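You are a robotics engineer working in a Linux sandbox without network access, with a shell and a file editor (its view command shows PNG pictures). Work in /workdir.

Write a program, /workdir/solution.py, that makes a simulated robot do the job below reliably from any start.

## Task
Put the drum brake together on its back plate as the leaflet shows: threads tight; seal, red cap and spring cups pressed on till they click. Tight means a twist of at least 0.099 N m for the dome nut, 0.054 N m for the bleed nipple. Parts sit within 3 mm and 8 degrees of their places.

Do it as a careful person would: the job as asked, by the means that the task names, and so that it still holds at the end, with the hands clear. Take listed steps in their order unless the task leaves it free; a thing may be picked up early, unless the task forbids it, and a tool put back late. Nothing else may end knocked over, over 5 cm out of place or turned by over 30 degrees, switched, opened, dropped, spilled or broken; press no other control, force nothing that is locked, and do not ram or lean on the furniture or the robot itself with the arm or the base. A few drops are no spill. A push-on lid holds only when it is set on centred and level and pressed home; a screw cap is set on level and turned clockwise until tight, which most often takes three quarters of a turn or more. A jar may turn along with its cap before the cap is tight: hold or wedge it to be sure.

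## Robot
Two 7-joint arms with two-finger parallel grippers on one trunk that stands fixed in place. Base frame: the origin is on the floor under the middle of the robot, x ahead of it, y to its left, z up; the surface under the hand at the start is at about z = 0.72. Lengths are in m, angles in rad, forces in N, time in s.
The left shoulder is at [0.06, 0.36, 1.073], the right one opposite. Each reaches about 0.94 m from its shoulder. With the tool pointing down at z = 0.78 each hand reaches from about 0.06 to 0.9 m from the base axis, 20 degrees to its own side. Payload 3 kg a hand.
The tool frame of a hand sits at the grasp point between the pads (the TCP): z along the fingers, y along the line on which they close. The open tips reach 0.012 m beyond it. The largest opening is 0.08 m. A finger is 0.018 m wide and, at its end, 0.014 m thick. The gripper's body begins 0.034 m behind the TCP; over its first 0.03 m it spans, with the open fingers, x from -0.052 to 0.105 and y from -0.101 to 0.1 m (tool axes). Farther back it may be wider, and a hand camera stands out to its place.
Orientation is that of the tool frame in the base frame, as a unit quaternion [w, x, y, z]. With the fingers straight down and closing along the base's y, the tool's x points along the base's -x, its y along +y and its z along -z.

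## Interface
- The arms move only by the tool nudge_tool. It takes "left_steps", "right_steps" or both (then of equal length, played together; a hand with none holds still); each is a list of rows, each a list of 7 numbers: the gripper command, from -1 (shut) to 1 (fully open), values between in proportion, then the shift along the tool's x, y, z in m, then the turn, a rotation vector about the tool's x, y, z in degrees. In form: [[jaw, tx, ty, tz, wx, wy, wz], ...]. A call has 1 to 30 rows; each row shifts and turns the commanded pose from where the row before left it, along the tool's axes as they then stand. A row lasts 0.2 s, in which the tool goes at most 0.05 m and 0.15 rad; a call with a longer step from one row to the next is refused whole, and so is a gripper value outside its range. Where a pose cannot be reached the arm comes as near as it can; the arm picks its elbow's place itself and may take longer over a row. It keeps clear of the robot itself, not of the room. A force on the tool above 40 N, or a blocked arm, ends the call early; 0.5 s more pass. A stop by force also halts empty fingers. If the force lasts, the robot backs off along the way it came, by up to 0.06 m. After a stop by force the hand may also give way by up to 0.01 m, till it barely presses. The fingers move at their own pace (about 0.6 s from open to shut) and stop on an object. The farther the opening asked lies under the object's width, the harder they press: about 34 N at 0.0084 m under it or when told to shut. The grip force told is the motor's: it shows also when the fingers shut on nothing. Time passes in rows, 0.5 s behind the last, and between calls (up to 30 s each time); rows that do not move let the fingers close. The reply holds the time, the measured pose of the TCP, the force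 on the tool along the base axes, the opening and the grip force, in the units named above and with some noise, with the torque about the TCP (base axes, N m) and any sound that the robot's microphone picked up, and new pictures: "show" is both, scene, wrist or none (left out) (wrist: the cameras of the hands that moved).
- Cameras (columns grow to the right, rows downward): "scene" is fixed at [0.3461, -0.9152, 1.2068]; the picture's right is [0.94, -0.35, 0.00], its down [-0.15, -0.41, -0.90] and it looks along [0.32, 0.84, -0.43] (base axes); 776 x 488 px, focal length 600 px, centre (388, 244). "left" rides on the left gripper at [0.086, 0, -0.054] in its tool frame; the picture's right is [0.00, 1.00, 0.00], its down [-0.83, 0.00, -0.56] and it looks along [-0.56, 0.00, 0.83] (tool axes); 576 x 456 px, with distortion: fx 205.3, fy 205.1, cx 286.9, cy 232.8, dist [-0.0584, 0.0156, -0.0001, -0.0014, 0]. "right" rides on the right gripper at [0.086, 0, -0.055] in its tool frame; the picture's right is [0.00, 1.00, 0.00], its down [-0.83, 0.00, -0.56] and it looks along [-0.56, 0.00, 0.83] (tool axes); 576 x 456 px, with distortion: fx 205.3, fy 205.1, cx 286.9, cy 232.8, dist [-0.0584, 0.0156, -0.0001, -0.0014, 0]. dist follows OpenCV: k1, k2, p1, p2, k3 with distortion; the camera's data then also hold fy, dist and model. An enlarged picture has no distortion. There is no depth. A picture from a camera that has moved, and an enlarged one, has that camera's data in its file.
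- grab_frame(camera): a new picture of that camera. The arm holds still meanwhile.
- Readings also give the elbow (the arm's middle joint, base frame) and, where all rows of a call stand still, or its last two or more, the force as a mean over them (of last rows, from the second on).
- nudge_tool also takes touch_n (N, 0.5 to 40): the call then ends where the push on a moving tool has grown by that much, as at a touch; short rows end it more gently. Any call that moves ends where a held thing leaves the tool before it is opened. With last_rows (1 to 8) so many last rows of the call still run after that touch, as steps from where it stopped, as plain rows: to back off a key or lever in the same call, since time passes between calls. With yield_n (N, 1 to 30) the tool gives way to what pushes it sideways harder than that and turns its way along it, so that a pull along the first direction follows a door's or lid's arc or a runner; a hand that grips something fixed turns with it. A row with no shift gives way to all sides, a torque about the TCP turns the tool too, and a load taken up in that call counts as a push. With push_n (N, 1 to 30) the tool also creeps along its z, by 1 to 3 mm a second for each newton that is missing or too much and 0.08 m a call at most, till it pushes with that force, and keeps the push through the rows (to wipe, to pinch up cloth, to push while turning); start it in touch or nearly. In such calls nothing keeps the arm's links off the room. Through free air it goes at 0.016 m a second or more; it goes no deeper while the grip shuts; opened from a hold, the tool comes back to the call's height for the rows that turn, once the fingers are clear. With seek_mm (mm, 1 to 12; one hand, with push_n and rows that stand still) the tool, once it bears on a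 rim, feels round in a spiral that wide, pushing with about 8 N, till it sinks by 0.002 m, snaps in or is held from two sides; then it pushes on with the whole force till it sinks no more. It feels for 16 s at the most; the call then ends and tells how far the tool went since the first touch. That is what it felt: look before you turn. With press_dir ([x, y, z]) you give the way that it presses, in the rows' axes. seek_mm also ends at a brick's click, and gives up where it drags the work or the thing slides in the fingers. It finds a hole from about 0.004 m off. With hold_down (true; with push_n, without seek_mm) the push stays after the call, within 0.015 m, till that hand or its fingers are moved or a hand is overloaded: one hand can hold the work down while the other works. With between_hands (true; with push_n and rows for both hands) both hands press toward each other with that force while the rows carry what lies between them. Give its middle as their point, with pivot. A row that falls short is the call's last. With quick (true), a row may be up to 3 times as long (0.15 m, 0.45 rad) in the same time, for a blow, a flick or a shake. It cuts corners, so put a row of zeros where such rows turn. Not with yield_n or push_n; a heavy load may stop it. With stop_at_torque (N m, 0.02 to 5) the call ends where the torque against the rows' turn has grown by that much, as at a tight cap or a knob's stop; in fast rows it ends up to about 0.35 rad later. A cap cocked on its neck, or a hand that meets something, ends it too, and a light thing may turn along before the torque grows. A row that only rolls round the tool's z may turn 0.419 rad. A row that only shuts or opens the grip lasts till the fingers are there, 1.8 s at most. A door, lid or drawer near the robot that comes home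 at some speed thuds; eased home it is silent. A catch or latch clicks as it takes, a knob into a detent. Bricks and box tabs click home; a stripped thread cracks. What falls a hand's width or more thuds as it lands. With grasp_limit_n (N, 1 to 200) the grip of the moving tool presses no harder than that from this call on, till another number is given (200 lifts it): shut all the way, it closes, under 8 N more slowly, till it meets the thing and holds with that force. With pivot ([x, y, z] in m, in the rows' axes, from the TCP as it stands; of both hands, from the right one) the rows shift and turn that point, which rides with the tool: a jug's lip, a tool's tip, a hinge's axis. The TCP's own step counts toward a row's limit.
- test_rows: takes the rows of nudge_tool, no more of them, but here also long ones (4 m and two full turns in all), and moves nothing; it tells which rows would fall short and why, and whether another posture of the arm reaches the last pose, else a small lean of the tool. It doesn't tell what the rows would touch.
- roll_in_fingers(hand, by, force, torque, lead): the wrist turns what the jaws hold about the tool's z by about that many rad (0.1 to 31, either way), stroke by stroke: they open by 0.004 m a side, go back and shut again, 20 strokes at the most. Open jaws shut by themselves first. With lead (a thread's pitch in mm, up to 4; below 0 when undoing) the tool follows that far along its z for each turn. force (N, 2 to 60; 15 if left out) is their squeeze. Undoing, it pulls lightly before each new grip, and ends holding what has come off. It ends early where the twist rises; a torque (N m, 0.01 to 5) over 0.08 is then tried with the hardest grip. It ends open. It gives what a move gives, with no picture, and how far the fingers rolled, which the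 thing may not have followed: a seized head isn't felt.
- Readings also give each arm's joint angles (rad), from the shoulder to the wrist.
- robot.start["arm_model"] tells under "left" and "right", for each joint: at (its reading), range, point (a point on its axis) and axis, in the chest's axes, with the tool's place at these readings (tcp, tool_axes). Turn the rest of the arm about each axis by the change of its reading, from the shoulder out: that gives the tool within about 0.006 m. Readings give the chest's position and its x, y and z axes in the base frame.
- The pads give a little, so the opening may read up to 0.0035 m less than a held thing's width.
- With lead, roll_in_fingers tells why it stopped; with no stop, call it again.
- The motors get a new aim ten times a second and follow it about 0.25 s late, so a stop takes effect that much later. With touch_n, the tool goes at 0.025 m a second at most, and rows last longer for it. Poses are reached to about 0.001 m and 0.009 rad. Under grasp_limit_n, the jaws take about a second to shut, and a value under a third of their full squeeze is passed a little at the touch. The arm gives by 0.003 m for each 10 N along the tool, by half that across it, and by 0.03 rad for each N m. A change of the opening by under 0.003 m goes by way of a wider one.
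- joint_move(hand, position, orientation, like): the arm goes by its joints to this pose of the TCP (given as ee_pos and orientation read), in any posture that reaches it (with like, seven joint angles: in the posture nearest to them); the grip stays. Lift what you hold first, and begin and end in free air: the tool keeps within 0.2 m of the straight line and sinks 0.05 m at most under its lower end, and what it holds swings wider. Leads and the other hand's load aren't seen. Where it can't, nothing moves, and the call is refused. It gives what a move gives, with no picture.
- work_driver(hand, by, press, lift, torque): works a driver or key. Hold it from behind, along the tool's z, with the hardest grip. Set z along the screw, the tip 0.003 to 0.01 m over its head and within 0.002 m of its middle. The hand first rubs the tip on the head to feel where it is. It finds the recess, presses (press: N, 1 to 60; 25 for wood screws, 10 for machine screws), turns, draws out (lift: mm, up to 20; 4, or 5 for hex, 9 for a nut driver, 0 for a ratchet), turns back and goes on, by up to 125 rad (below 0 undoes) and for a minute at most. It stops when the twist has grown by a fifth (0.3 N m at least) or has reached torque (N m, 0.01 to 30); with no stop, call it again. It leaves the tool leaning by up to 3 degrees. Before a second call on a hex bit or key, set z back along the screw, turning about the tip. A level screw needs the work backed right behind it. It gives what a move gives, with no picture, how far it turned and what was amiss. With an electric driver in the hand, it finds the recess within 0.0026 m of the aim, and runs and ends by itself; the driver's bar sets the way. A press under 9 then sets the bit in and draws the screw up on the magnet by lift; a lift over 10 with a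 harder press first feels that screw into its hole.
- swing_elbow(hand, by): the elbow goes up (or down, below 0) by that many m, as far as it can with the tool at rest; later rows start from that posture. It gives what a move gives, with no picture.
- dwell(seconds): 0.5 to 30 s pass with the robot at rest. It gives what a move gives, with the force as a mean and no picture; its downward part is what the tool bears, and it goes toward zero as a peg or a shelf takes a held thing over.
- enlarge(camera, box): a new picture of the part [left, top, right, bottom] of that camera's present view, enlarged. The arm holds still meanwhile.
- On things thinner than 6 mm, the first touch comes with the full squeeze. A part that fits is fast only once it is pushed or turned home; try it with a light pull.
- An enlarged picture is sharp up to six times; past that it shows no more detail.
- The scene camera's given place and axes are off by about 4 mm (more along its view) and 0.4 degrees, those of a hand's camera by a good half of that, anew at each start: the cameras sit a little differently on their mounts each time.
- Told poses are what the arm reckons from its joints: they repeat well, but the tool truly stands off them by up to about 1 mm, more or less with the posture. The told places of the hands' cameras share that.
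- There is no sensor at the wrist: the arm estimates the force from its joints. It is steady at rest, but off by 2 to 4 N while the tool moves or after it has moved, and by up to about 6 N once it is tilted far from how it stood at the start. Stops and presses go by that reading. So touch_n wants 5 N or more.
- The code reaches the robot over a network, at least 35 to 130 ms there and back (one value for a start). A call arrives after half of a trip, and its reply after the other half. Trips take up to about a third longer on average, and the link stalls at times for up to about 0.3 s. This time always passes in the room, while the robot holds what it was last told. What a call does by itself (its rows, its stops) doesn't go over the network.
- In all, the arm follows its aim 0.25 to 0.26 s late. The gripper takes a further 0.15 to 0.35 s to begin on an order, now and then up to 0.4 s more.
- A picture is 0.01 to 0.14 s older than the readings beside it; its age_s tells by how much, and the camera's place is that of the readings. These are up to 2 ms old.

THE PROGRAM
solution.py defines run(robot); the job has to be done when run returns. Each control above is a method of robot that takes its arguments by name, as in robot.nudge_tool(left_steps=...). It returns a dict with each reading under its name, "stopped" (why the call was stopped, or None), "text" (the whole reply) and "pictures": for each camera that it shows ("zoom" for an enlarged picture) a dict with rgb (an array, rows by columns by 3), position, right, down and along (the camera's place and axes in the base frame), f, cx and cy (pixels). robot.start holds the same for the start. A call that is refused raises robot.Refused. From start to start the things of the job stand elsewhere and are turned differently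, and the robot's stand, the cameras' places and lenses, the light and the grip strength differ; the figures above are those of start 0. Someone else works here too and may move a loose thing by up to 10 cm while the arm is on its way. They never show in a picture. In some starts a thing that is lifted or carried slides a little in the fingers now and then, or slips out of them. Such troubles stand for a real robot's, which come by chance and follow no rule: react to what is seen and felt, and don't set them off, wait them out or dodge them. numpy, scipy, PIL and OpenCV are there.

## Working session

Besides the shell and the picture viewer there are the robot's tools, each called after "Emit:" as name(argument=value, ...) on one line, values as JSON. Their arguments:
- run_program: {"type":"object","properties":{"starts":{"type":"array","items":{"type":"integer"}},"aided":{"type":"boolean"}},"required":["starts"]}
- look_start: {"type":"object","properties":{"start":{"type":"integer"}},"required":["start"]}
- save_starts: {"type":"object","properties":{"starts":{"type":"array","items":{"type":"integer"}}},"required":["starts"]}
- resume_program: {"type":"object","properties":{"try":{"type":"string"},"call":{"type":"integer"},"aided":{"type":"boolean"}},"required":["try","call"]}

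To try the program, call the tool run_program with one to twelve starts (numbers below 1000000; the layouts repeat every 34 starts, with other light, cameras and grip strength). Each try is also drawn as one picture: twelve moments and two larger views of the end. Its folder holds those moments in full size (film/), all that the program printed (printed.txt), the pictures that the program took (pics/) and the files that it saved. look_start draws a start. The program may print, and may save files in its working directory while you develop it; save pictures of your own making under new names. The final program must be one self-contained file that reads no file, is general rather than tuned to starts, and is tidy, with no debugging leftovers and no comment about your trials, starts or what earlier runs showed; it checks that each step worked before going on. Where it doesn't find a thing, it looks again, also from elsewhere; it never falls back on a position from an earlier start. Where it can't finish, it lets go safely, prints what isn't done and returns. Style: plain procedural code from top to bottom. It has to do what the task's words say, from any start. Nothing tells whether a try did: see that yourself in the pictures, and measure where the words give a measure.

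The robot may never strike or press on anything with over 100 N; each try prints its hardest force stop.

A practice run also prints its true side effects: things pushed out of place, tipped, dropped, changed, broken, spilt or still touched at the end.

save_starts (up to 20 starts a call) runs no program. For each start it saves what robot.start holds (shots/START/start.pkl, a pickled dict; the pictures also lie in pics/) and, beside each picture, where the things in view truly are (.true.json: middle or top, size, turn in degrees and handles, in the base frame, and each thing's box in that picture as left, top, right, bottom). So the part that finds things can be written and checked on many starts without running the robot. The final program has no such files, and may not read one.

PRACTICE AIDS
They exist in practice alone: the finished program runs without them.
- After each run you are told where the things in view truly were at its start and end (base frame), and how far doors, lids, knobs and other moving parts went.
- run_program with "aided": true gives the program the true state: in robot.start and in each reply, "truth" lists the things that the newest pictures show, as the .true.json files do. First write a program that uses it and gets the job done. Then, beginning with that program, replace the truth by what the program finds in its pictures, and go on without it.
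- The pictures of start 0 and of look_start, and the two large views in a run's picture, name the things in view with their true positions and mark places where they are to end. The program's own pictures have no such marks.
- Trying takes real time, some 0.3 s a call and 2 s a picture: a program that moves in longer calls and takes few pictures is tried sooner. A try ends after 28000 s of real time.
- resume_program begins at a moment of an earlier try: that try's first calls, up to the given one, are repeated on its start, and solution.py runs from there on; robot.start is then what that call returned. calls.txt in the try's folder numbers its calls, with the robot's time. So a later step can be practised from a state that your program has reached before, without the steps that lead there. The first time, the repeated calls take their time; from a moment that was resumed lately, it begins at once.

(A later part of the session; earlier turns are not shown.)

Emit:
run_program(starts=[37,46,52,47,49,50,102,106,110])

```text
start 37: the program ran to its end; ended at 1858 s after 847 calls; force stops 0; side effects: none; picture: runs/027_start37/film.png
truly, at the start (base frame, m): brake back plate middle [0.808, -0.043, 0.75], turned 179.0 degrees; brake shoe middle [0.655, 0.368, 0.744], turned 90.0 degrees; steady spring middle [0.715, -0.325, 0.736], turned 12.0 degrees; brake shoe middle [0.568, 0.25, 0.738], turned -80.0 degrees; steady spring middle [0.614, -0.072, 0.727], turned -43.0 degrees; adjuster strut middle [0.648, 0.457, 0.731], turned -169.0 degrees; anchor link middle [0.638, -0.378, 0.741], turned -91.0 degrees; wheel cylinder middle [0.807, -0.408, 0.742], turned -164.0 degrees; dome nut middle [0.609, 0.062, 0.728], turned -153.0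 degrees; spring cup middle [0.579, -0.325, 0.739], turned -91.0 degrees; dome nut middle [0.403, -0.344, 0.728], turned -81.0 degrees; spring cup middle [0.578, -0.387, 0.739], turned -91.0 degrees; bleed nipple middle [0.576, -0.138, 0.731], turned -32.0 degrees; dust cap middle [0.669, -0.121, 0.727], turned 53.0 degrees; hub seal middle [0.722, -0.198, 0.735], turned -50.0 degrees; shoe board middle [0.655, 0.28, 0.731], turned -90.0 degrees
truly, at the end (base frame, m): brake back plate middle [0.64, 0.017, 0.75], turned 171.0 degrees; brake shoe middle [0.685, 0.013, 0.757], turned -9.0 degrees; steady spring middle [0.574, 0.027, 0.766], turned 126.0 degrees; brake shoe middle [0.594, 0.027, 0.757], turned 171.0 degrees; steady spring middle [0.705, 0.008, 0.766], turned 54.0 degrees; adjuster strut middle [0.633, -0.016, 0.763], turned 172.0 degrees; anchor link middle [0.649, 0.08, 0.761], turned 171.0 degrees; wheel cylinder middle [0.63, -0.046, 0.756], turned 170.0 degrees; dome nut middle [0.67, 0.076, 0.771], turned 66.0 degrees; spring cup middle [0.705, 0.007, 0.777], turned -61.0 degrees; dome nut middle [0.629, 0.083, 0.771], turned -175.0 degrees; spring cup middle [0.575, 0.027, 0.777], turned -35.0 degrees; bleed nipple middle [0.63, -0.046, 0.785], turned 14.0 degrees; dust cap middle [0.63, -0.046, 0.794], turned 63.0 degrees; hub seal middle [0.64, 0.017, 0.753], turned -29.0 degrees; spring board middle [0.64, -0.295, 0.729], turned -91.0 degrees
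The brake is put together.

start 46: the program ran to its end; ended at 2418 s after 992 calls; force stops 0; side effects: none; picture: runs/027_start46/film.png
truly, at the start (base frame, m): brake back plate middle [0.696, 0.011, 0.75], turned 89.0 degrees; brake shoe middle [0.614, 0.372, 0.744], turned 93.0 degrees; steady spring middle [0.537, -0.041, 0.727], turned 93.0 degrees; brake shoe middle [0.607, 0.265, 0.744], turned -74.0 degrees; steady spring middle [0.56, 0.043, 0.727], turned 134.0 degrees; adjuster strut middle [0.625, 0.176, 0.746], turned 3.0 degrees; anchor link middle [0.632, -0.383, 0.741], turned -91.0 degrees; wheel cylinder middle [0.631, -0.274, 0.751], turned 91.0 degrees; dome nut middle [0.67, -0.249, 0.737], turned -171.0 degrees; spring cup middle [0.573, -0.33, 0.739], turned -91.0 degrees; dome nut middle [0.628, -0.216, 0.737], turned -110.0 degrees; spring cup middle [0.571, -0.392, 0.739], turned -91.0 degrees; bleed nipple middle [0.657, -0.147, 0.731], turned 133.0 degrees; dust cap middle [0.567, -0.122, 0.727], turned 110.0 degrees; hub seal middle [0.869, -0.114, 0.726], turned 23.0 degrees; spring board middle [0.633, -0.3, 0.729], turned -91.0 degrees
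truly, at the end (base frame, m): brake back plate middle [0.65, 0.012, 0.75], turned 90.0 degrees; brake shoe middle [0.652, -0.033, 0.757], turned -91.0 degrees; steady spring middle [0.649, -0.054, 0.766], turned 156.0 degrees; brake shoe middle [0.653, 0.058, 0.757], turned 90.0 degrees; steady spring middle [0.65, 0.077, 0.766], turned 123.0 degrees; adjuster strut middle [0.616, 0.013, 0.763], turned 89.0 degrees; anchor link middle [0.713, 0.012, 0.761], turned 90.0 degrees; wheel cylinder middle [0.586, 0.012, 0.756], turned 88.0 degrees; dome nut middle [0.713, -0.009, 0.771], turned 43.0 degrees; spring cup middle [0.649, -0.054, 0.777], turned -44.0 degrees; dome nut middle [0.713, 0.033, 0.771], turned 105.0 degrees; spring cup middle [0.65, 0.078, 0.777], turned -57.0 degrees; bleed nipple middle [0.586, 0.012, 0.785], turned 52.0 degrees; dust cap middle [0.586, 0.012, 0.794], turned 135.0 degrees; hub seal middle [0.65, 0.012, 0.753], turned 106.0 degrees; spring board middle [0.633, -0.3, 0.729], turned -91.0 degrees
The brake is put together.

start 52: the program ran to its end; ended at 4346 s after 1693 calls; force stops 0; side effects: none; picture: runs/027_start52/film.png
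truly, at the start (base frame, m): brake back plate middle [0.545, 0.033, 0.75], turned 24.0 degrees; brake shoe middle [0.655, 0.418, 0.744], turned 90.0 degrees; steady spring middle [0.555, -0.123, 0.726], turned 89.0 degrees; brake shoe middle [0.655, 0.272, 0.745], turned -141.0 degrees; steady spring middle [0.834, 0.042, 0.727], turned 84.0 degrees; adjuster strut middle [0.755, 0.106, 0.731], turned 163.0 degrees; anchor link middle [0.655, -0.333, 0.741], turned -90.0 degrees; wheel cylinder middle [0.517, -0.316, 0.742], turned 52.0 degrees; dome nut middle [0.616, -0.112, 0.727], turned 161.0 degrees; spring cup middle [0.595, -0.281, 0.739], turned -90.0 degrees; dome nut middle [0.795, -0.226, 0.728], turned 100.0 degrees; spring cup middle [0.595, -0.343, 0.739], turned -90.0 degrees; bleed nipple middle [0.621, -0.174, 0.74], turned 97.0 degrees; dust cap middle [0.747, 0.002, 0.727], turned -118.0 degrees; hub seal middle [0.715, -0.249, 0.735], turned 170.0 degrees; spring board middle [0.655, -0.25, 0.729], turned -90.0 degrees
truly, at the end (base frame, m): brake back plate middle [0.545, 0.033, 0.75], turned 24.0 degrees; brake shoe middle [0.505, 0.012, 0.757], turned -157.0 degrees; steady spring middle [0.484, 0.006, 0.766], turned -38.0 degrees; brake shoe middle [0.589, 0.049, 0.757], turned 23.0 degrees; steady spring middle [0.605, 0.06, 0.766], turned 134.0 degrees; adjuster strut middle [0.532, 0.065, 0.763], turned -157.0 degrees; anchor link middle [0.57, -0.025, 0.761], turned 23.0 degrees; wheel cylinder middle [0.52, 0.092, 0.756], turned 22.0 degrees; dome nut middle [0.551, -0.033, 0.771], turned -147.0 degrees; spring cup middle [0.485, 0.006, 0.777], turned -66.0 degrees; dome nut middle [0.59, -0.017, 0.771], turned -25.0 degrees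; spring cup middle [0.606, 0.059, 0.777], turned -50.0 degrees; bleed nipple middle [0.52, 0.092, 0.785], turned -74.0 degrees; dust cap middle [0.52, 0.092, 0.794], turned -128.0 degrees; hub seal middle [0.545, 0.033, 0.753], turned -165.0 degrees; shoe board middle [0.655, 0.33, 0.731], turned -90.0 degrees
The brake is put together.

start 47: the program ran to its end; ended at 2121 s after 908 calls; force stops 0; side effects: none; picture: runs/027_start47/film.png
truly, at the start (base frame, m): brake back plate middle [0.58, 0.15, 0.75], turned -71.0 degrees; brake shoe middle [0.58, 0.544, 0.744], turned 91.0 degrees; steady spring middle [0.657, -0.047, 0.736], turned -76.0 degrees; brake shoe middle [0.582, 0.452, 0.744], turned -89.0 degrees; steady spring middle [0.709, -0.115, 0.727], turned 32.0 degrees; adjuster strut middle [0.584, 0.347, 0.746], turned 1.0 degrees; anchor link middle [0.603, -0.233, 0.741], turned -90.0 degrees; wheel cylinder middle [0.547, -0.317, 0.742], turned 112.0 degrees; dome nut middle [0.452, -0.211, 0.728], turned -164.0 degrees; spring cup middle [0.543, -0.181, 0.739], turned -90.0 degrees; dome nut middle [0.799, -0.258, 0.728], turned -24.0 degrees; spring cup middle [0.543, -0.243, 0.739], turned -90.0 degrees; bleed nipple middle [0.674, -0.301, 0.731], turned 127.0 degrees; dust cap middle [0.673, -0.001, 0.727], turned 25.0 degrees; hub seal middle [0.468, -0.061, 0.726], turned -67.0 degrees; shoe board middle [0.582, 0.456, 0.731], turned -89.0 degrees
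truly, at the end (base frame, m): brake back plate middle [0.552, 0.122, 0.75], turned -71.0 degrees; brake shoe middle [0.534, 0.165, 0.757], turned 110.0 degrees; steady spring middle [0.531, 0.183, 0.766], turned -76.0 degrees; brake shoe middle [0.564, 0.077, 0.757], turned -71.0 degrees; steady spring middle [0.574, 0.061, 0.766], turned 128.0 degrees; adjuster strut middle [0.583, 0.134, 0.766], turned 110.0 degrees; anchor link middle [0.493, 0.101, 0.761], turned -71.0 degrees; wheel cylinder middle [0.612, 0.143, 0.756], turned 107.0 degrees; dome nut middle [0.486, 0.121, 0.771], turned 67.0 degrees; spring cup middle [0.53, 0.184, 0.777], turned -69.0 degrees; dome nut middle [0.499, 0.081, 0.771], turned -125.0 degrees; spring cup middle [0.574, 0.06, 0.777], turned -63.0 degrees; bleed nipple middle [0.612, 0.143, 0.785], turned -49.0 degrees; dust cap middle [0.612, 0.143, 0.794], turned 25.0 degrees; hub seal middle [0.552, 0.122, 0.753], turned -60.0 degrees; shoe board middle [0.582, 0.456, 0.731], turned -89.0 degrees
The brake is put together.

start 49: the program ran to its end; ended at 1543 s after 723 calls; force stops 0; side effects: none; picture: runs/027_start49/film.png
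truly, at the start (base frame, m): brake back plate middle [0.647, 0.021, 0.75], turned -93.0 degrees; brake shoe middle [0.605, 0.368, 0.744], turned 90.0 degrees; steady spring middle [0.478, -0.049, 0.727], turned 137.0 degrees; brake shoe middle [0.605, 0.276, 0.744], turned -90.0 degrees; steady spring middle [0.512, -0.135, 0.727], turned -76.0 degrees; adjuster strut middle [0.514, 0.167, 0.738], turned -17.0 degrees; anchor link middle [0.605, -0.383, 0.741], turned -90.0 degrees; wheel cylinder middle [0.744, -0.174, 0.742], turned 134.0 degrees; dome nut middle [0.661, -0.308, 0.737], turned 176.0 degrees; spring cup middle [0.545, -0.331, 0.739], turned -90.0 degrees; dome nut middle [0.456, -0.341, 0.728], turned 143.0 degrees; spring cup middle [0.545, -0.393, 0.739], turned -90.0 degrees; bleed nipple middle [0.74, -0.243, 0.731], turned -64.0 degrees; dust cap middle [0.48, -0.266, 0.727], turned -36.0 degrees; hub seal middle [0.63, -0.225, 0.735], turned -94.0 degrees; spring board middle [0.605, -0.3, 0.729], turned -90.0 degrees
truly, at the end (base frame, m): brake back plate middle [0.647, 0.021, 0.75], turned -93.0 degrees; brake shoe middle [0.647, 0.068, 0.757], turned 87.0 degrees; steady spring middle [0.649, 0.087, 0.766], turned 156.0 degrees; brake shoe middle [0.641, -0.025, 0.757], turned -93.0 degrees; steady spring middle [0.643, -0.043, 0.766], turned -98.0 degrees; adjuster strut middle [0.681, 0.02, 0.763], turned 87.0 degrees; anchor link middle [0.583, 0.024, 0.761], turned -94.0 degrees; wheel cylinder middle [0.71, 0.018, 0.756], turned 85.0 degrees; dome nut middle [0.585, 0.045, 0.771], turned 37.0 degrees; spring cup middle [0.65, 0.087, 0.777], turned -44.0 degrees; dome nut middle [0.583, 0.003, 0.771], turned 35.0 degrees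; spring cup middle [0.643, -0.045, 0.777], turned -62.0 degrees; bleed nipple middle [0.71, 0.018, 0.785], turned 109.0 degrees; dust cap middle [0.71, 0.018, 0.794], turned -56.0 degrees; hub seal middle [0.647, 0.021, 0.753], turned -94.0 degrees; spring board middle [0.605, -0.3, 0.729], turned -90.0 degrees
The brake is put together.

start 50: the program ran to its end; ended at 1768 s after 760 calls; force stops 0; side effects: none; picture: runs/027_start50/film.png
truly, at the start (base frame, m): brake back plate middle [0.82, -0.027, 0.75], turned 93.0 degrees; brake shoe middle [0.693, 0.394, 0.744], turned 87.0 degrees; steady spring middle [0.782, -0.484, 0.727], turned -137.0 degrees; brake shoe middle [0.689, 0.302, 0.744], turned -93.0 degrees; steady spring middle [0.666, -0.264, 0.736], turned 44.0 degrees; adjuster strut middle [0.643, 0.169, 0.738], turned 150.0 degrees; anchor link middle [0.705, -0.383, 0.741], turned -90.0 degrees; wheel cylinder middle [0.596, -0.435, 0.742], turned -82.0 degrees; dome nut middle [0.865, -0.17, 0.728], turned -50.0 degrees; spring cup middle [0.645, -0.331, 0.739], turned -90.0 degrees; dome nut middle [0.618, -0.091, 0.728], turned 63.0 degrees; spring cup middle [0.645, -0.393, 0.739], turned -90.0 degrees; bleed nipple middle [0.617, -0.246, 0.74], turned -25.0 degrees; dust cap middle [0.66, -0.085, 0.727], turned -139.0 degrees; hub seal middle [0.841, -0.436, 0.726], turned -101.0 degrees; shoe board middle [0.688, 0.306, 0.731], turned -93.0 degrees
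truly, at the end (base frame, m): brake back plate middle [0.614, 0.04, 0.75], turned 94.0 degrees; brake shoe middle [0.619, -0.006, 0.757], turned -86.0 degrees; steady spring middle [0.61, 0.106, 0.766], turned -82.0 degrees; brake shoe middle [0.614, 0.086, 0.757], turned 94.0 degrees; steady spring middle [0.618, -0.026, 0.766], turned 95.0 degrees; adjuster strut middle [0.58, 0.038, 0.763], turned -87.0 degrees; anchor link middle [0.677, 0.045, 0.761], turned 93.0 degrees; wheel cylinder middle [0.55, 0.036, 0.756], turned -86.0 degrees; dome nut middle [0.675, 0.065, 0.771], turned -137.0 degrees; spring cup middle [0.618, -0.026, 0.777], turned -26.0 degrees; dome nut middle [0.678, 0.023, 0.771], turned -77.0 degrees; spring cup middle [0.609, 0.106, 0.777], turned -56.0 degrees; bleed nipple middle [0.55, 0.036, 0.785], turned 178.0 degrees; dust cap middle [0.55, 0.036, 0.794], turned -132.0 degrees; hub seal middle [0.614, 0.04, 0.753], turned -80.0 degrees
The brake is put together.

start 102: the program ran to its end; ended at 2662 s after 1101 calls; force stops 0; side effects: none; picture: runs/027_start102/film.png
truly, at the start (base frame, m): brake back plate middle [0.681, -0.092, 0.75], turned 95.0 degrees; brake shoe middle [0.576, 0.311, 0.744], turned 84.0 degrees; steady spring middle [0.655, -0.332, 0.736], turned -26.0 degrees; brake shoe middle [0.566, 0.219, 0.744], turned -96.0 degrees; steady spring middle [0.483, -0.062, 0.727], turned -6.0 degrees; adjuster strut middle [0.531, 0.04, 0.729], turned 19.0 degrees; anchor link middle [0.594, -0.449, 0.741], turned -92.0 degrees; wheel cylinder middle [0.467, -0.205, 0.742], turned -165.0 degrees; dome nut middle [0.483, -0.148, 0.728], turned 121.0 degrees; spring cup middle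 [0.536, -0.395, 0.739], turned -92.0 degrees; dome nut middle [0.645, -0.263, 0.737], turned 8.0 degrees; spring cup middle [0.534, -0.457, 0.739], turned -92.0 degrees; bleed nipple middle [0.448, -0.385, 0.731], turned -38.0 degrees; dust cap middle [0.809, -0.448, 0.727], turned -2.0 degrees; hub seal middle [0.444, -0.011, 0.726], turned 166.0 degrees; spring board middle [0.597, -0.366, 0.729], turned -92.0 degrees
truly, at the end (base frame, m): brake back plate middle [0.614, -0.063, 0.75], turned 94.0 degrees; brake shoe middle [0.62, -0.107, 0.757], turned -87.0 degrees; steady spring middle [0.61, 0.003, 0.766], turned 20.0 degrees; brake shoe middle [0.615, -0.016, 0.757], turned 93.0 degrees; steady spring middle [0.619, -0.129, 0.766], turned 71.0 degrees; adjuster strut middle [0.581, -0.064, 0.763], turned -87.0 degrees; anchor link middle [0.677, -0.058, 0.761], turned 93.0 degrees; wheel cylinder middle [0.551, -0.067, 0.756], turned -88.0 degrees; dome nut middle [0.676, -0.038, 0.771], turned -20.0 degrees; spring cup middle [0.619, -0.129, 0.777], turned -118.0 degrees; dome nut middle [0.679, -0.08, 0.771], turned 160.0 degrees; spring cup middle [0.61, 0.003, 0.777], turned 10.0 degrees; bleed nipple middle [0.551, -0.067, 0.785], turned -71.0 degrees; dust cap middle [0.551, -0.067, 0.794], turned 30.0 degrees; hub seal middle [0.614, -0.063, 0.753], turned 74.0 degrees; spring board middle [0.599, -0.365, 0.729], turned -93.0 degrees
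The brake is put together.

start 106: the program ran to its end; ended at 6678 s after 2619 calls; force stops 1, the hardest at 40 N; side effects: none; picture: runs/027_start106/film.png
truly, at the start (base frame, m): brake back plate middle [0.499, -0.062, 0.75], turned -174.0 degrees; brake shoe middle [0.597, 0.296, 0.744], turned 85.0 degrees; steady spring middle [0.517, -0.252, 0.736], turned -53.0 degrees; brake shoe middle [0.59, 0.205, 0.744], turned -95.0 degrees; steady spring middle [0.682, -0.072, 0.727], turned 41.0 degrees; adjuster strut middle [0.579, 0.428, 0.731], turned 132.0 degrees; anchor link middle [0.605, -0.433, 0.741], turned -90.0 degrees; wheel cylinder middle [0.458, -0.363, 0.742], turned -57.0 degrees; dome nut middle [0.791, -0.44, 0.728], turned 91.0 degrees; spring cup middle [0.545, -0.381, 0.739], turned -90.0 degrees; dome nut middle [0.628, -0.269, 0.737], turned -27.0 degrees; spring cup middle [0.545, -0.443, 0.739], turned -90.0 degrees; bleed nipple middle [0.575, -0.333, 0.74], turned 83.0 degrees; dust cap middle [0.634, -0.149, 0.727], turned 105.0 degrees; hub seal middle [0.368, -0.36, 0.726], turned 25.0 degrees; shoe board middle [0.59, 0.209, 0.731], turned -95.0 degrees
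truly, at the end (base frame, m): brake back plate middle [0.502, -0.061, 0.75], turned -173.0 degrees; brake shoe middle [0.546, -0.053, 0.757], turned 7.0 degrees; steady spring middle [0.435, -0.07, 0.766], turned -79.0 degrees; brake shoe middle [0.455, -0.064, 0.757], turned -173.0 degrees; steady spring middle [0.567, -0.053, 0.766], turned 20.0 degrees; adjuster strut middle [0.505, -0.095, 0.762], turned 7.0 degrees; anchor link middle [0.509, -0.103, 0.744], turned -153.0 degrees; wheel cylinder middle [0.606, -0.187, 0.733], turned 44.0 degrees; dome nut middle [0.582, -0.151, 0.728], turned 115.0 degrees; spring cup middle [0.567, -0.053, 0.777], turned -89.0 degrees; dome nut middle [0.514, 0.004, 0.771], turned 163.0 degrees; spring cup middle [0.463, -0.16, 0.724], turned -103.0 degrees; bleed nipple middle [0.517, -0.136, 0.748], turned -153.0 degrees; dust cap middle [0.522, -0.145, 0.748], turned -152.0 degrees; hub seal middle [0.502, -0.061, 0.753], turned 51.0 degrees; spring board middle [0.605, -0.35, 0.729], turned -90.0 degrees
The brake is put together.

start 110: the program ran to its end; ended at 6172 s after 2202 calls; force stops 1, the hardest at 40 N; side effects: none; picture: runs/027_start110/film.png
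truly, at the start (base frame, m): brake back plate middle [0.702, 0.111, 0.75], turned 178.0 degrees; brake shoe middle [0.558, 0.474, 0.744], turned 93.0 degrees; steady spring middle [0.852, -0.188, 0.727], turned -9.0 degrees; brake shoe middle [0.563, 0.382, 0.744], turned -87.0 degrees; steady spring middle [0.84, -0.222, 0.727], turned 4.0 degrees; adjuster strut middle [0.589, 0.251, 0.74], turned -180.0 degrees; anchor link middle [0.605, -0.283, 0.741], turned -90.0 degrees; wheel cylinder middle [0.478, -0.248, 0.742], turned -166.0 degrees; dome nut middle [0.572, -0.083, 0.737], turned -166.0 degrees; spring cup middle [0.545, -0.231, 0.739], turned -90.0 degrees; dome nut middle [0.65, -0.177, 0.737], turned -161.0 degrees; spring cup middle [0.545, -0.293, 0.739], turned -90.0 degrees; bleed nipple middle [0.727, -0.342, 0.731], turned 158.0 degrees; dust cap middle [0.487, -0.093, 0.727], turned 9.0 degrees; hub seal middle [0.542, 0.023, 0.726], turned -171.0 degrees; shoe board middle [0.562, 0.386, 0.731], turned -87.0 degrees
truly, at the end (base frame, m): brake back plate middle [0.554, 0.099, 0.75], turned -179.0 degrees; brake shoe middle [0.6, 0.103, 0.757], turned 2.0 degrees; steady spring middle [0.619, 0.101, 0.766], turned 100.0 degrees; brake shoe middle [0.508, 0.1, 0.757], turned -178.0 degrees; steady spring middle [0.533, 0.053, 0.764], turned -69.0 degrees; adjuster strut middle [0.555, 0.065, 0.762], turned -179.0 degrees; anchor link middle [0.551, 0.162, 0.761], turned -179.0 degrees; wheel cylinder middle [0.556, 0.035, 0.756], turned -178.0 degrees; dome nut middle [0.494, 0.078, 0.766], turned -72.0 degrees; spring cup middle [0.619, 0.1, 0.777], turned -1.0 degrees; dome nut middle [0.557, 0.099, 0.749], turned -145.0 degrees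; spring cup middle [0.488, 0.097, 0.777], turned -52.0 degrees; bleed nipple middle [0.556, 0.035, 0.785], turned -35.0 degrees; dust cap middle [0.556, 0.035, 0.794], turned 24.0 degrees; hub seal middle [0.554, 0.099, 0.753], turned -172.0 degrees; shoe board middle [0.562, 0.386, 0.731], turned -87.0 degrees
The brake is put together.
```

```bash
cd /workdir/dev; cat lg.sh; for s in 37 46 47 49 50 52; do echo "== $s"; grep '^##' ../runs/027_start$s/log.txt | grep -v '^## ==' | cut -c4-110 | tr '\n' ';'; echo; done
```

```text
for d in /workdir/runs/$1_start*; do echo "--- ${d##*/}"; grep '^##' $d/log.txt | cut -c4-${2:-120} | sed 's/^== \(.* \)\?\([a-z]*\) \[.*\] \[c/==\2[/; s/Setback: the //; s/ \[c/[/' | tr '\n' ' ' ; echo; done
== 37
restand? steady spring [c142];restood True 1s [c160];restand? dome nut [c160];restood True 3s [c178];Setback: the bleed nipple is not where it should be. [c237];restand? bleed nipple [c265];restood True 9s [c284];restand? bleed nipple [c284];restood False 17s [c284];The brake is put together. [c847];end cpu 473s sim 1858s;
== 46
restand? steady spring [c275];restood True 1s [c296];restand? hub seal [c309];restood True 2s [c329];Setback: the wheel cylinder has slipped out. [c365];restand? wheel cylinder [c379];restood True 2s [c397];Setback: the bleed nipple is not where it should be. [c422];restand? bleed nipple [c459];restood False 19s [c459];Setback: the bleed nipple does not get tight. [c564];The brake is put together. [c992];end cpu 681s sim 2418s;
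== 47
Setback: the dome nut is not where it should be. [c367];Setback: the dome nut does not get tight. [c587];Setback: the dome nut does not get tight. [c677];Setback: the dome nut does not get tight. [c766];The brake is put together. [c908];end cpu 420s sim 2121s;
== 49
Setback: the dome nut has slipped out. [c406];The brake is put together. [c723];end cpu 390s sim 1543s;
== 50
restand? dust cap [c136];restood True 2s [c155];Setback: the adjuster strut is not where it should be. [c576];restand? adjuster strut [c596];Setback: the adjuster strut has shifted in the fingers. [c605];Setback: the spring cup has slipped out. [c729];The brake is put together. [c760];end cpu 499s sim 1768s;
== 52
restand? hub seal [c152];restood True 2s [c172];restand? dome nut [c427];Setback: the fingers met something on their way to the dome nut. [c436];restand? dome nut [c456];Setback: the fingers met something on their way to the dome nut. [c463];restand? dome nut [c472];restood True 11s [c495];restand? dome nut [c495];restood True 4s [c517];restand? steady spring [c769];restood False 21s [c769];draw_out steady spring [c769];restand? steady spring [c790];restood False 34s [c790];draw_out steady spring [c790];restand? steady spring [c816];restood False 35s [c816];draw_out steady spring [c816];restand? steady spring [c838];restood False 23s [c838];draw_out steady spring [c838];restand? steady spring [c859];restood False 35s [c859];draw_out steady spring [c859];restand? steady spring [c881];restood False 35s [c881];draw_out steady spring [c881];Setback: the steady spring does not come to lie handily. [c904];restand? steady spring [c913];restood False 37s [c913];draw_out steady spring [c913];restand? steady spring [c939];restood False 36s [c939];draw_out steady spring [c939];restand? steady spring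 [c965];restood False 37s [c965];draw_out steady spring [c965];restand? steady spring [c992];restood False 35s [c992];draw_out steady spring [c992];restand? steady spring [c1019];restood False 38s [c1019];draw_out steady spring [c1019];restand? steady spring [c1045];restood False 36s [c1045];draw_out steady spring [c1045];Setback: the steady spring does not come to lie handily. [c1071];restand? steady spring [c1080];restood False 24s [c1080];draw_out steady spring [c1080];restand? steady spring [c1106];restood False 24s [c1106];draw_out steady spring [c1106];restand? steady spring [c1167];restood False 34s [c1167];draw_out steady spring [c1167];restand? steady spring [c1193];restood False 38s [c1193];draw_out steady spring [c1193];restand? steady spring [c1219];restood False 37s [c1219];draw_out steady spring [c1219];restand? steady spring [c1245];restood False 36s [c1245];draw_out steady spring [c1245];Setback: the steady spring does not come to lie handily. [c1278];restand? steady spring [c1287];restood False 38s [c1287];draw_out steady spring [c1287];restand? steady spring [c1313];restood False 37s [c1313];draw_out steady spring [c1313];restand? steady spring [c1339];restood False 38s [c1339];draw_out steady spring [c1339];restand? steady spring [c1365];restood False 36s [c1365];draw_out steady spring [c1365];restand? steady spring [c1391];restood False 35s [c1391];draw_out steady spring [c1391];restand? steady spring [c1452];restood False 36s [c1452];draw_out steady spring [c1452];Setback: the steady spring does not come to lie handily. [c1468];restand? steady spring [c1477];draw_out steady spring [c1483];restand? steady spring [c1507];restood True 79s [c1527];restand? steady spring [c1527];restood True 40s [c1562];Setback: the steady spring cannot be set down as it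 is held. [c1573];The brake is put together. [c1693];end cpu 1941s sim 4346s;
```

```bash
cd /workdir/dev; for s in 102 106 110; do echo "== $s"; grep '^##' ../runs/027_start$s/log.txt | cut -c4-120 | sed 's/Setback: the //' | tr '\n' ';'; echo; done
```

```text
== 102
== hub seal [444. -11. 726.] [c162];CHAOS drop hub seal [ 4. 13. 91.] [c175];hub seal was dropped. [c175];== hub seal [512. -30. 742.] [c191];== wheel cylinder [ 467. -205.  742.] [c213];== bleed nipple [ 448. -385.  732.] [c234];CHAOS drop bleed nipple [-11.  68.  95.] [c245];bleed nipple was dropped. [c245];== bleed nipple [ 518. -147.  726.] [c285];restand? bleed nipple [c285];bleed nipple has slipped out. [c295];== bleed nipple [ 460. -227.  726.] [c309];restand? bleed nipple [c309];restood False 15s [c309];== dust cap [ 809. -448.  727.] [c433];== brake shoe [566. 219. 744.] [c459];CHAOS drop brake shoe [104. -13. 121.] [c470];brake shoe was dropped. [c470];== brake shoe [609.  61. 747.] [c485];== brake shoe [576. 310. 744.] [c506];CHAOS drop brake shoe [-26.   3. 120.] [c518];brake shoe was dropped. [c518];== brake shoe [583. -54. 774.] [c534];== anchor link [ 594. -449.  741.] [c558];== dome nut [ 646. -263.  738.] [c581];CHAOS drop dome nut [-64. -54. 114.] [c592];dome nut was dropped. [c592];== dome nut [ 651. -231.  729.] [c607];fingers met something on their way to the dome nut. [c614];== dome nut [ 651. -232.  729.] [c621];== dome nut [ 483. -148.  729.] [c712];CHAOS drop dome nut [-42.  67. 114.] [c723];dome nut was dropped. [c723];== dome nut [ 485. -147.  729.] [c737];== adjuster strut [531.  42. 730.] [c817];adjuster strut is not where it should be. [c820];== adjuster strut [521.  64. 730.] [c835];restand? adjuster strut [c835];restood True 3s [c855];restand? adjuster strut [c855];restood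 True 2s [c877];== steady spring [484. -61. 727.] [c908];CHAOS drop steady spring [-15.  90. 113.] [c920];steady spring was dropped. [c920];== steady spring [490. -65. 727.] [c936];steady spring cannot be set down as it is held. [c948];== steady spring [490. -65. 727.] [c963];== steady spring [ 655. -332.  736.] [c986];== spring cup [ 536. -395.  739.] [c1017];== spring cup [ 534. -457.  739.] [c1045];CHAOS drop spring cup [ 65.   2. 109.] [c1059];spring cup was dropped. [c1059];== spring cup [601. -50. 764.] [c1074];The brake is put together. [c1101];end cpu 835s sim 2662s;
== 106
== hub seal [ 368. -360.  726.] [c158];== wheel cylinder [ 458. -363.  742.] [c180];CHAOS drop wheel cylinder [ 18. 124. 106.] [c192];wheel cylinder was dropped. [c192];== wheel cylinder [ 564. -168.  742.] [c211];restand? wheel cylinder [c211];restood False 0s [c211];draw_out wheel cylinder [c211];restand? wheel cylinder [c227];restood False 0s [c227];draw_out wheel cylinder [c227];restand? wheel cylinder [c243];restood False 0s [c243];draw_out wheel cylinder [c243];restand? wheel cylinder [c259];restood False 0s [c259];draw_out wheel cylinder [c259];restand? wheel cylinder [c275];restood False 0s [c275];draw_out wheel cylinder [c275];restand? wheel cylinder [c291];restood False 0s [c291];draw_out wheel cylinder [c291];wheel cylinder does not come to lie handily. [c307];== wheel cylinder [ 564. -168.  742.] [c316];restand? wheel cylinder [c316];restood False 0s [c316];draw_out wheel cylinder [c316];restand? wheel cylinder [c332];restood False 0s [c332];draw_out wheel cylinder [c332];restand? wheel cylinder [c348];restood False 0s [c348];draw_out wheel cylinder [c348];restand? wheel cylinder [c364];restood False 0s [c364];draw_out wheel cylinder [c364];restand? wheel cylinder [c380];restood False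 0s [c380];draw_out wheel cylinder [c380];restand? wheel cylinder [c396];restood False 0s [c396];draw_out wheel cylinder [c396];wheel cylinder does not come to lie handily. [c412];== wheel cylinder [ 564. -168.  742.] [c421];restand? wheel cylinder [c421];restood False 0s [c421];draw_out wheel cylinder [c421];restand? wheel cylinder [c437];restood False 0s [c437];draw_out wheel cylinder [c437];restand? wheel cylinder [c453];restood False 0s [c453];draw_out wheel cylinder [c453];restand? wheel cylinder [c469];restood False 0s [c469];draw_out wheel cylinder [c469];restand? wheel cylinder [c485];restood False 0s [c485];draw_out wheel cylinder [c485];restand? wheel cylinder [c501];restood False 0s [c501];draw_out wheel cylinder [c501];wheel cylinder does not come to lie handily. [c517];== wheel cylinder [ 564. -168.  742.] [c526];restand? wheel cylinder [c526];restood False 0s [c526];draw_out wheel cylinder [c526];restand? wheel cylinder [c542];restood False 0s [c542];draw_out wheel cylinder [c542];restand? wheel cylinder [c558];restood False 0s [c558];draw_out wheel cylinder [c558];restand? wheel cylinder [c574];restood False 0s [c574];draw_out wheel cylinder [c574];restand? wheel cylinder [c590];restood False 0s [c590];draw_out wheel cylinder [c590];restand? wheel cylinder [c606];restood False 0s [c606];draw_out wheel cylinder [c606];wheel cylinder does not come to lie handily. [c622];GAVE UP wheel cylinder [c622];== bleed nipple [ 575. -333.  741.] [c624];CHAOS drop bleed nipple [-3. 78. 95.] [c636];bleed nipple was dropped. [c636];== bleed nipple [ 527. -196.  726.] [c669];restand? bleed nipple [c669];restood True 5s [c690];bleed nipple is not on its seat. [c716];== bleed nipple [ 526. -131.  748.] [c735];restand? bleed nipple [c735];restood False 4s [c735];draw_out bleed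 nipple [c735];restand? bleed nipple [c751];restood True 9s [c772];restand? bleed nipple [c772];restood False 14s [c772];bleed nipple is not on its seat. [c797];== bleed nipple [ 506. -126.  754.] [c807];bleed nipple is not on its seat. [c830];== bleed nipple [ 505. -126.  754.] [c839];bleed nipple is not on its seat. [c862];GAVE UP bleed nipple [c862];== dust cap [ 634. -149.  727.] [c864];dust cap is not on its seat. [c895];== dust cap [ 508. -142.  749.] [c914];restand? dust cap [c914];dust cap is not where it should be. [c938];== dust cap [ 407. -236.  726.] [c957];dust cap is not on its seat. [c990];== dust cap [ 507. -125.  763.] [c1000];dust cap is not on its seat. [c1029];== dust cap [ 506. -126.  764.] [c1036];dust cap is not on its seat. [c1066];GAVE UP dust cap [c1066];== brake shoe [589. 204. 744.] [c1068];CHAOS drop brake shoe [-14. -88. 113.] [c1080];brake shoe was dropped. [c1080];== brake shoe [531.  80. 739.] [c1094];== brake shoe [597. 295. 744.] [c1116];CHAOS drop brake shoe [-51. -28. 113.] [c1128];brake shoe was dropped. [c1128];== brake shoe [593.  39. 761.] [c1146];restand? brake shoe [c1146];brake shoe is not where it should be. [c1178];== brake shoe [ 369. -258.  735.] [c1197];== anchor link [ 605. -433.  741.] [c1222];CHAOS drop anchor link [ -2. -53. 101.] [c1234];anchor link was dropped. [c1234];== anchor link [ 516. -100.  753.] [c1249];restand? anchor link [c1249];restood False 0s [c1249];draw_out anchor link [c1249];restand? anchor link [c1304];restood False 0s [c1304];draw_out anchor link [c1304];anchor link cannot be got at. [c1304];== anchor link [ 548. -479.  740.] [c1423];restand? anchor link [c1423];restood False 0s [c1423];draw_out anchor link [c1423];restand? anchor link [c1472];restood False 0s [c1472];draw_out anchor link [c1472];restand?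 anchor link [c1597];restood False 0s [c1597];draw_out anchor link [c1597];restand? anchor link [c1722];restood False 0s [c1722];draw_out anchor link [c1722];restand? anchor link [c1747];restood False 0s [c1747];draw_out anchor link [c1747];restand? anchor link [c1863];restood False 0s [c1863];draw_out anchor link [c1863];anchor link cannot be got at. [c1863];== anchor link [ 950. -135.  745.] [c1887];restand? anchor link [c1887];restood False 0s [c1887];draw_out anchor link [c1887];anchor link cannot be got at. [c1887];== anchor link [ 967. -142.  729.] [c1911];restand? anchor link [c1911];restood False 0s [c1911];draw_out anchor link [c1911];anchor link cannot be got at. [c1911];GAVE UP anchor link [c1911];== dome nut [ 628. -269.  738.] [c1913];CHAOS drop dome nut [-60.  63. 107.] [c1924];dome nut was dropped. [c1924];== dome nut [ 650. -267.  736.] [c1964];restand? dome nut [c1964];fingers met something on their way to the dome nut. [c1970];== dome nut [ 650. -267.  736.] [c1978];restand? dome nut [c1978];left hand was stopped: stopped in row 2 (left hand): the arm was blocked (hand on something outside); th;== dome nut [ 650. -267.  736.] [c2029];restand? dome nut [c2029];left hand was stopped: stopped in row 2 (left hand): the arm was blocked (hand on something outside); th;== dome nut [ 650. -267.  736.] [c2078];restand? dome nut [c2078];restood True 8s [c2103];== dome nut [ 791. -441.  729.] [c2188];CHAOS drop dome nut [-22.  18. 107.] [c2200];dome nut was dropped. [c2200];== dome nut [ 582. -151.  729.] [c2215];dome nut is not where it should be. [c2220];== dome nut [ 582. -151.  729.] [c2230];dome nut is not where it should be. [c2238];== dome nut [ 582. -151.  729.] [c2248];dome nut is not where it should be. [c2253];== dome nut [ 582. -151.  729.] [c2264];dome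 nut is not where it should be. [c2270];GAVE UP dome nut [c2270];== adjuster strut [579. 427. 733.] [c2272];CHAOS drop adjuster strut [  0.  35. 111.] [c2284];adjuster strut was dropped. [c2284];== adjuster strut [516. -59. 768.] [c2302];== steady spring [682. -72. 727.] [c2325];CHAOS drop steady spring [-77.   4. 105.] [c2338];steady spring was dropped. [c2338];== steady spring [637. -62. 727.] [c2357];== steady spring [ 517. -252.  736.] [c2381];== spring cup [ 545. -381.  739.] [c2416];CHAOS drop spring cup [-53.  64. 103.] [c2428];spring cup was dropped. [c2428];== spring cup [ 568. -298.  733.] [c2482];restand? spring cup [c2482];spring cup is not where it should be. [c2504];== spring cup [389. 188. 724.] [c2523];== spring cup [ 545. -443.  739.] [c2549];CHAOS drop spring cup [ 64.  10. 101.] [c2561];spring cup was dropped. [c2561];== spring cup [ 463. -160.  724.] [c2580];right arm was stopped on its way: stopped in row 10 (right hand): the force on the tool passed its limit;== spring cup [ 463. -160.  724.] [c2591];spring cup is not where it should be. [c2596];== spring cup [ 463. -161.  724.] [c2603];spring cup is not where it should be. [c2606];== spring cup [ 463. -161.  724.] [c2613];spring cup is not where it should be. [c2616];GAVE UP spring cup [c2616];The brake is put together. [c2619];end cpu 2371s sim 6678s;
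== 110
restand? hub seal [c156];restood True 1s [c183];== hub seal [390.  30. 725.] [c195];== wheel cylinder [ 478. -248.  742.] [c219];CHAOS drop wheel cylinder [  7.  74. 107.] [c233];wheel cylinder was dropped. [c233];== wheel cylinder [561. -66. 736.] [c252];restand? wheel cylinder [c252];restood False 0s [c252];draw_out wheel cylinder [c252];restand? wheel cylinder [c268];restood False 0s [c268];draw_out wheel cylinder [c268];restand? wheel cylinder [c284];restood True 2s [c305];== bleed nipple [ 727. -342.  732.] [c336];CHAOS drop bleed nipple [-1. 65. 94.] [c348];bleed nipple was dropped. [c348];== bleed nipple [638. -78. 741.] [c403];== dust cap [488. -93. 727.] [c535];CHAOS drop dust cap [ 39.  84. 107.] [c549];dust cap was dropped. [c549];== dust cap [543. -62. 727.] [c568];== brake shoe [563. 381. 744.] [c593];CHAOS drop brake shoe [ 45. -10. 121.] [c605];brake shoe was dropped. [c605];== brake shoe [575. 102. 753.] [c619];== brake shoe [558. 473. 744.] [c643];== anchor link [ 605. -283.  741.] [c666];anchor link has slipped out. [c677];== anchor link [ 606. -247.  738.] [c691];== dome nut [572. -83. 738.] [c714];dome nut is not where it should be. [c718];== dome nut [572. -43. 730.] [c841];restand? dome nut [c841];restood False 4s [c841];draw_out dome nut [c841];restand? dome nut [c857];restood True 22s [c876];restand? dome nut [c876];restood True 21s [c898];CHAOS drop dome nut [ 11. -15. 114.] [c909];dome nut was dropped. [c909];== dome nut [493.  62. 771.] [c924];restand? dome nut [c924];restood False 4s [c924];draw_out dome nut [c924];restand? dome nut [c944];restood False 5s [c944];draw_out dome nut [c944];restand? dome nut [c969];restood False 4s [c969];draw_out dome nut [c969];restand? dome nut [c990];restood False 5s [c990];draw_out dome nut [c990];restand?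 dome nut [c1011];restood False 5s [c1011];draw_out dome nut [c1011];restand? dome nut [c1034];restood False 5s [c1034];draw_out dome nut [c1034];dome nut does not come to lie handily. [c1061];== dome nut [490.  63. 769.] [c1070];restand? dome nut [c1070];restood False 5s [c1070];draw_out dome nut [c1070];restand? dome nut [c1096];restood False 5s [c1096];draw_out dome nut [c1096];restand? dome nut [c1120];restood False 5s [c1120];draw_out dome nut [c1120];restand? dome nut [c1143];restood False 6s [c1143];draw_out dome nut [c1143];restand? dome nut [c1167];restood False 5s [c1167];draw_out dome nut [c1167];restand? dome nut [c1190];restood False 5s [c1190];draw_out dome nut [c1190];dome nut does not come to lie handily. [c1214];== dome nut [491.  64. 770.] [c1221];restand? dome nut [c1221];restood False 5s [c1221];draw_out dome nut [c1221];restand? dome nut [c1244];restood False 5s [c1244];draw_out dome nut [c1244];restand? dome nut [c1268];restood False 5s [c1268];draw_out dome nut [c1268];restand? dome nut [c1291];restood False 5s [c1291];draw_out dome nut [c1291];restand? dome nut [c1317];restood False 5s [c1317];draw_out dome nut [c1317];restand? dome nut [c1343];restood False 5s [c1343];draw_out dome nut [c1343];dome nut does not come to lie handily. [c1368];GAVE UP dome nut [c1368];== dome nut [ 650. -177.  738.] [c1370];CHAOS drop dome nut [ 21. -63. 114.] [c1384];dome nut was dropped. [c1384];== dome nut [489.  64. 769.] [c1404];restand? dome nut [c1404];restood False 5s [c1404];draw_out dome nut [c1404];restand? dome nut [c1430];restood False 5s [c1430];draw_out dome nut [c1430];restand? dome nut [c1456];restood False 5s [c1456];draw_out dome nut [c1456];restand? dome nut [c1480];restood False 5s [c1480];draw_out dome nut [c1480];restand? dome nut [c1503];restood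 False 5s [c1503];draw_out dome nut [c1503];restand? dome nut [c1528];restood False 4s [c1528];draw_out dome nut [c1528];dome nut does not come to lie handily. [c1551];== dome nut [489.  65. 768.] [c1560];restand? dome nut [c1560];restood False 5s [c1560];draw_out dome nut [c1560];restand? dome nut [c1587];restood False 5s [c1587];draw_out dome nut [c1587];restand? dome nut [c1614];restood False 5s [c1614];draw_out dome nut [c1614];restand? dome nut [c1641];restood False 6s [c1641];draw_out dome nut [c1641];restand? dome nut [c1657];restood False 7s [c1657];draw_out dome nut [c1657];restand? dome nut [c1681];restood False 7s [c1681];draw_out dome nut [c1681];dome nut does not come to lie handily. [c1701];== dome nut [490.  65. 773.] [c1708];restand? dome nut [c1708];restood False 7s [c1708];draw_out dome nut [c1708];restand? dome nut [c1729];restood False 7s [c1729];draw_out dome nut [c1729];restand? dome nut [c1750];restood False 8s [c1750];draw_out dome nut [c1750];restand? dome nut [c1772];restood False 6s [c1772];draw_out dome nut [c1772];restand? dome nut [c1785];restood False 2s [c1785];draw_out dome nut [c1785];left hand was stopped: stopped in row 2 (left hand): the force on the tool passed its limit at 40 N (the;== dome nut [488.  68. 772.] [c1802];restand? dome nut [c1802];restood False 8s [c1802];draw_out dome nut [c1802];restand? dome nut [c1825];restood False 8s [c1825];draw_out dome nut [c1825];restand? dome nut [c1849];restood False 8s [c1849];draw_out dome nut [c1849];restand? dome nut [c1872];restood False 8s [c1872];draw_out dome nut [c1872];restand? dome nut [c1898];restood False 8s [c1898];draw_out dome nut [c1898];restand? dome nut [c1932];restood False 8s [c1932];draw_out dome nut [c1932];dome nut does not come to lie handily. [c1962];GAVE UP dome nut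 [c1962];== adjuster strut [589. 250. 742.] [c1964];CHAOS drop adjuster strut [-22. -74. 119.] [c1976];adjuster strut was dropped. [c1976];== adjuster strut [599. 228. 730.] [c1995];== steady spring [ 852. -188.  727.] [c2023];CHAOS drop steady spring [-66.  -0. 113.] [c2036];steady spring was dropped. [c2036];== steady spring [702.  39. 725.] [c2059];restand? steady spring [c2059];restood True 15s [c2086];== steady spring [ 840. -222.  727.] [c2112];CHAOS drop steady spring [ 21.  42. 112.] [c2125];steady spring was dropped. [c2125];== steady spring [533.  53. 765.] [c2132];restand? steady spring [c2132];restood False 58s [c2132];draw_out steady spring [c2132];steady spring cannot be got at. [c2132];== steady spring [533.  53. 765.] [c2139];restand? steady spring [c2139];restood False 55s [c2139];draw_out steady spring [c2139];steady spring cannot be got at. [c2139];== steady spring [533.  53. 764.] [c2146];restand? steady spring [c2146];restood False 55s [c2146];draw_out steady spring [c2146];steady spring cannot be got at. [c2146];== steady spring [533.  53. 764.] [c2153];restand? steady spring [c2153];restood False 58s [c2153];draw_out steady spring [c2153];steady spring cannot be got at. [c2153];GAVE UP steady spring [c2153];== spring cup [ 545. -231.  739.] [c2155];== spring cup [ 545. -293.  739.] [c2179];The brake is put together. [c2202];end cpu 2868s sim 6172s;
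```

```bash
cd /workdir/dev; cat lc.sh; sh lc.sh 027_start47 478 530 170
```

```text
# lc.sh run from to : compact log between calls
awk -v a=$2 -v b=$3 '/^c[0-9]/{n=substr($1,2)+0} n>=a&&n<=b' /workdir/runs/$1/log.txt | sed 's/right_steps/r/;s/left_steps/l/;s/nudge //;s/grasp_limit_n=200/jaw/;s/the force on the tool changed by as much as was asked.*/touch/;s/the torque grew.*/torque/;s/  */ /g;s/\[ /[/g;s/ \]/]/g;s/ [0-9.]*s$//' | cut -c1-${4:-170}
c480 t1176 r=1 jaw [381.4 -500. 1000.2] F [-1.8 0.3 0.] w25.7 M-0.180 
c481 t1182 l=30 [402.5 414.4 962.7] F [-0.9 0. 0.7] w23.8 
c482 t1185 l=9 [378.7 500.3 998.5] F [-1.1 0. 0.5] w23.8 
c483 t1190 r=23 [798.6 -258. 756.2] F [-1. 0.7 -0.4] w25.7 
 fit dome nut v[484] sight met 0.75 step [1.12 0.38 -0.18 -0.02 0.13 -0.] at [799.75 -257.73 728.32]
c485 t1191 r=2 [799.9 -257.4 754.3] F [-1.3 0.3 0.1] w25.7 M-0.280 
c486 t1192 r=2 [800. -257.7 751.2] F [-1.1 0.2 0.4] w25.7 M-0.320 
c487 t1194 r=7 touch_n=8 [800.4 -258.1 735.7] F [0.1 1.2 0.5] w25.7 
c488 t1195 r=1 jaw [800.4 -258.2 735.7] F [0. 1.2 0.5] w13.5 M-0.110 
 gripped dome nut right width 14 att 36.0 [-0. 0. 0.] -17.0 place [0.23 0. 7.38]
c489 t1197 r=6 [799.8 -257.9 758.1] F [-0.3 1.2 -1.7] w13.5 
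 fit dome nut v[490] sight_held met 0.64 step [0.02 0. 0.31 0.16 0.21 0.32] at [799.6 -258.03 751.02]
 fit dome nut v[490] sight_held met 0.64 step [0.23 0.15 0.15 0.3 -0.01 0.23] at [799.81 -257.88 750.87]
c491 t1203 r=24 [500.3 81.8 795.4] F [-1.6 -0.2 -0.9] w13.5 
 fit dome nut v[492] sight_held met 0.67 step [0.02 0.01 0.34 -0.05 0.19 0.13] at [500.48 81.61 788.35]
 fit dome nut v[492] sight_held met 0.68 step [-0.05 0.21 0.2 0.15 0.22 0.07] at [500.41 81.81 788.22]
 fit back plate v[492, 493] sight_plate met 0.62 step [0.16 -0.31 0.19 -0.14 0.05 -0.4] at [552.23 121.77 721.14]
c494 t1206 r=2 [500.2 80.8 793.1] F [-1.1 -0.1 -1.] w13.5 M-0.160 
c495 t1207 r=2 [499. 81.4 790.8] F [-1.3 0. -1.2] w13.5 M-0.190 
c496 t1208 r=2 [499.9 81.1 788.1] F [-1.4 0. -1.6] w13.5 M-0.250 
c497 t1209 r=2 [500.2 80.9 786.4] F [-2. 0.4 -1.3] w13.5 M-0.130 
c498 t1210 r=11 touch_n=6 [499.9 80.5 784.6] F [-1.7 0.4 -0.9] w13.3 stopped in row 4 (right hand): touch
c499 t1211 r=1 jaw [499.9 80.5 784.6] F [-1.3 0.2 -0.8] w20.3 M-0.240 
c500 t1213 r=5 [499.8 80.9 809.7] F [-1.1 0.3 -1.1] w20.3 
 fit back plate v[501, 502] sight_plate met 0.67 step [-0.13 -0.18 -0.56 -0.08 0.14 0.05] at [552.1 121.59 720.58]
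 fit dome nut v[501] check_seat met 0.78 step [-0.16 0.84 -0.61 0.14 0.09 0.21] at [499.8 81.28 776.81]
c503 t1216 r=1 jaw [499.9 81.1 809.7] F [-1.1 0.1 -0.8] w24.3 M-0.380 
c504 t1219 r=15 [499.5 80.5 801.3] F [-1.3 -0.4 -0.1] w24.3 
c505 t1221 r=2 [500.5 81.4 799.5] F [-1.2 -0.5 0.] w24.3 M-0.120 
c506 t1222 r=2 [499.2 81.7 796.8] F [-0.8 -0.4 -0.2] w24.3 M-0.180 
c507 t1222 r=2 [500. 81.4 794.3] F [-1. -0.3 0.2] w24.3 M-0.150 
c508 t1224 r=7 touch_n=8 [500.1 81.2 781.5] F [-0.8 -0.5 0.4] w24.3 
c509 t1226 r=1 grasp_limit_n=31.8 [500.1 80.8 781.5] F [-1.5 -2.1 -0.3] w13.5 M-0.140 
c510 t1231 r=21 stop_at_torque=0.158 [500.1 80.7 781.1] F [-1.1 0.7 -1.9] w13.5 M-0.170 
c511 t1234 r=1 jaw [499.9 80.9 781.8] F [-1. -0.7 0.2] w23.5 M-0.240 
c512 t1236 r=12 [500.4 81.2 782.2] F [-1.3 1.1 -1.8] w23.5 
c513 t1237 r=1 [500. 81.3 781.6] F [-1.1 0.5 -1.8] w23.5 M-0.250 
c514 t1238 r=1 grasp_limit_n=31.8 [500.1 81. 781.7] F [-1.1 -0.6 -1.8] w13.5 M-0.260 
c515 t1244 r=23 stop_at_torque=0.158 [499.9 80.9 780.9] F [-0.4 -2. -1.] w13.5 M-0.260 
c516 t1245 r=1 jaw [500. 80.9 780.9] F [-0.5 -1.1 -1.] w23.5 M-0.250 
c517 t1248 r=12 [500.3 80.9 780.9] F [-1.5 0.2 -0.5] w23.5 
c518 t1249 r=1 [499.2 81.4 780.9] F [-1.2 0.1 -0.8] w23.5 M-0.310 
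c519 t1250 r=1 grasp_limit_n=31.8 [499.3 81. 780.9] F [-1.5 -1.1 -0.7] w13.5 M-0.240 
c520 t1255 r=23 stop_at_torque=0.158 [500.7 81. 780.1] F [1.4 -0.2 -0.8] w13.5 M-0.180 
c521 t1256 r=1 jaw [499.6 81.7 781.1] F [-0.5 0. -1.] w23.5 M-0.270 
c522 t1259 r=12 [499.5 82. 781.5] F [-1.7 0.6 0.5] w23.5 
c523 t1260 r=1 [499. 81. 780.] F [-1.6 0.4 0.4] w23.5 M-0.200 
c524 t1261 r=1 grasp_limit_n=31.8 [499. 81. 780.1] F [-1.7 0. 0.5] w13.5 M-0.160 
c525 t1266 r=23 stop_at_torque=0.158 [500.5 81.1 779.4] F [2.4 3.2 -0.9] w13.5 M-0.170 
c526 t1268 r=1 jaw [500.5 81.1 779.5] F [-1. -0.3 -1.3] w23.5 M-0.170 
c527 t1271 r=12 [499.7 80.7 780.2] F [0. 0.9 -0.7] w23.5 
c528 t1272 r=1 [499.7 80.8 780.2] F [-0.1 1.1 -0.8] w23.5 M-0.340 
c529 t1273 r=1 grasp_limit_n=31.8 [499.7 80.8 780.2] F [0.1 1.2 -0.6] w13.5 M-0.320 
c530 t1278 r=23 stop_at_torque=0.158 [500.1 80.8 779.7] F [2.3 -0.3 -0.9] w13.5 M-0.090 
```

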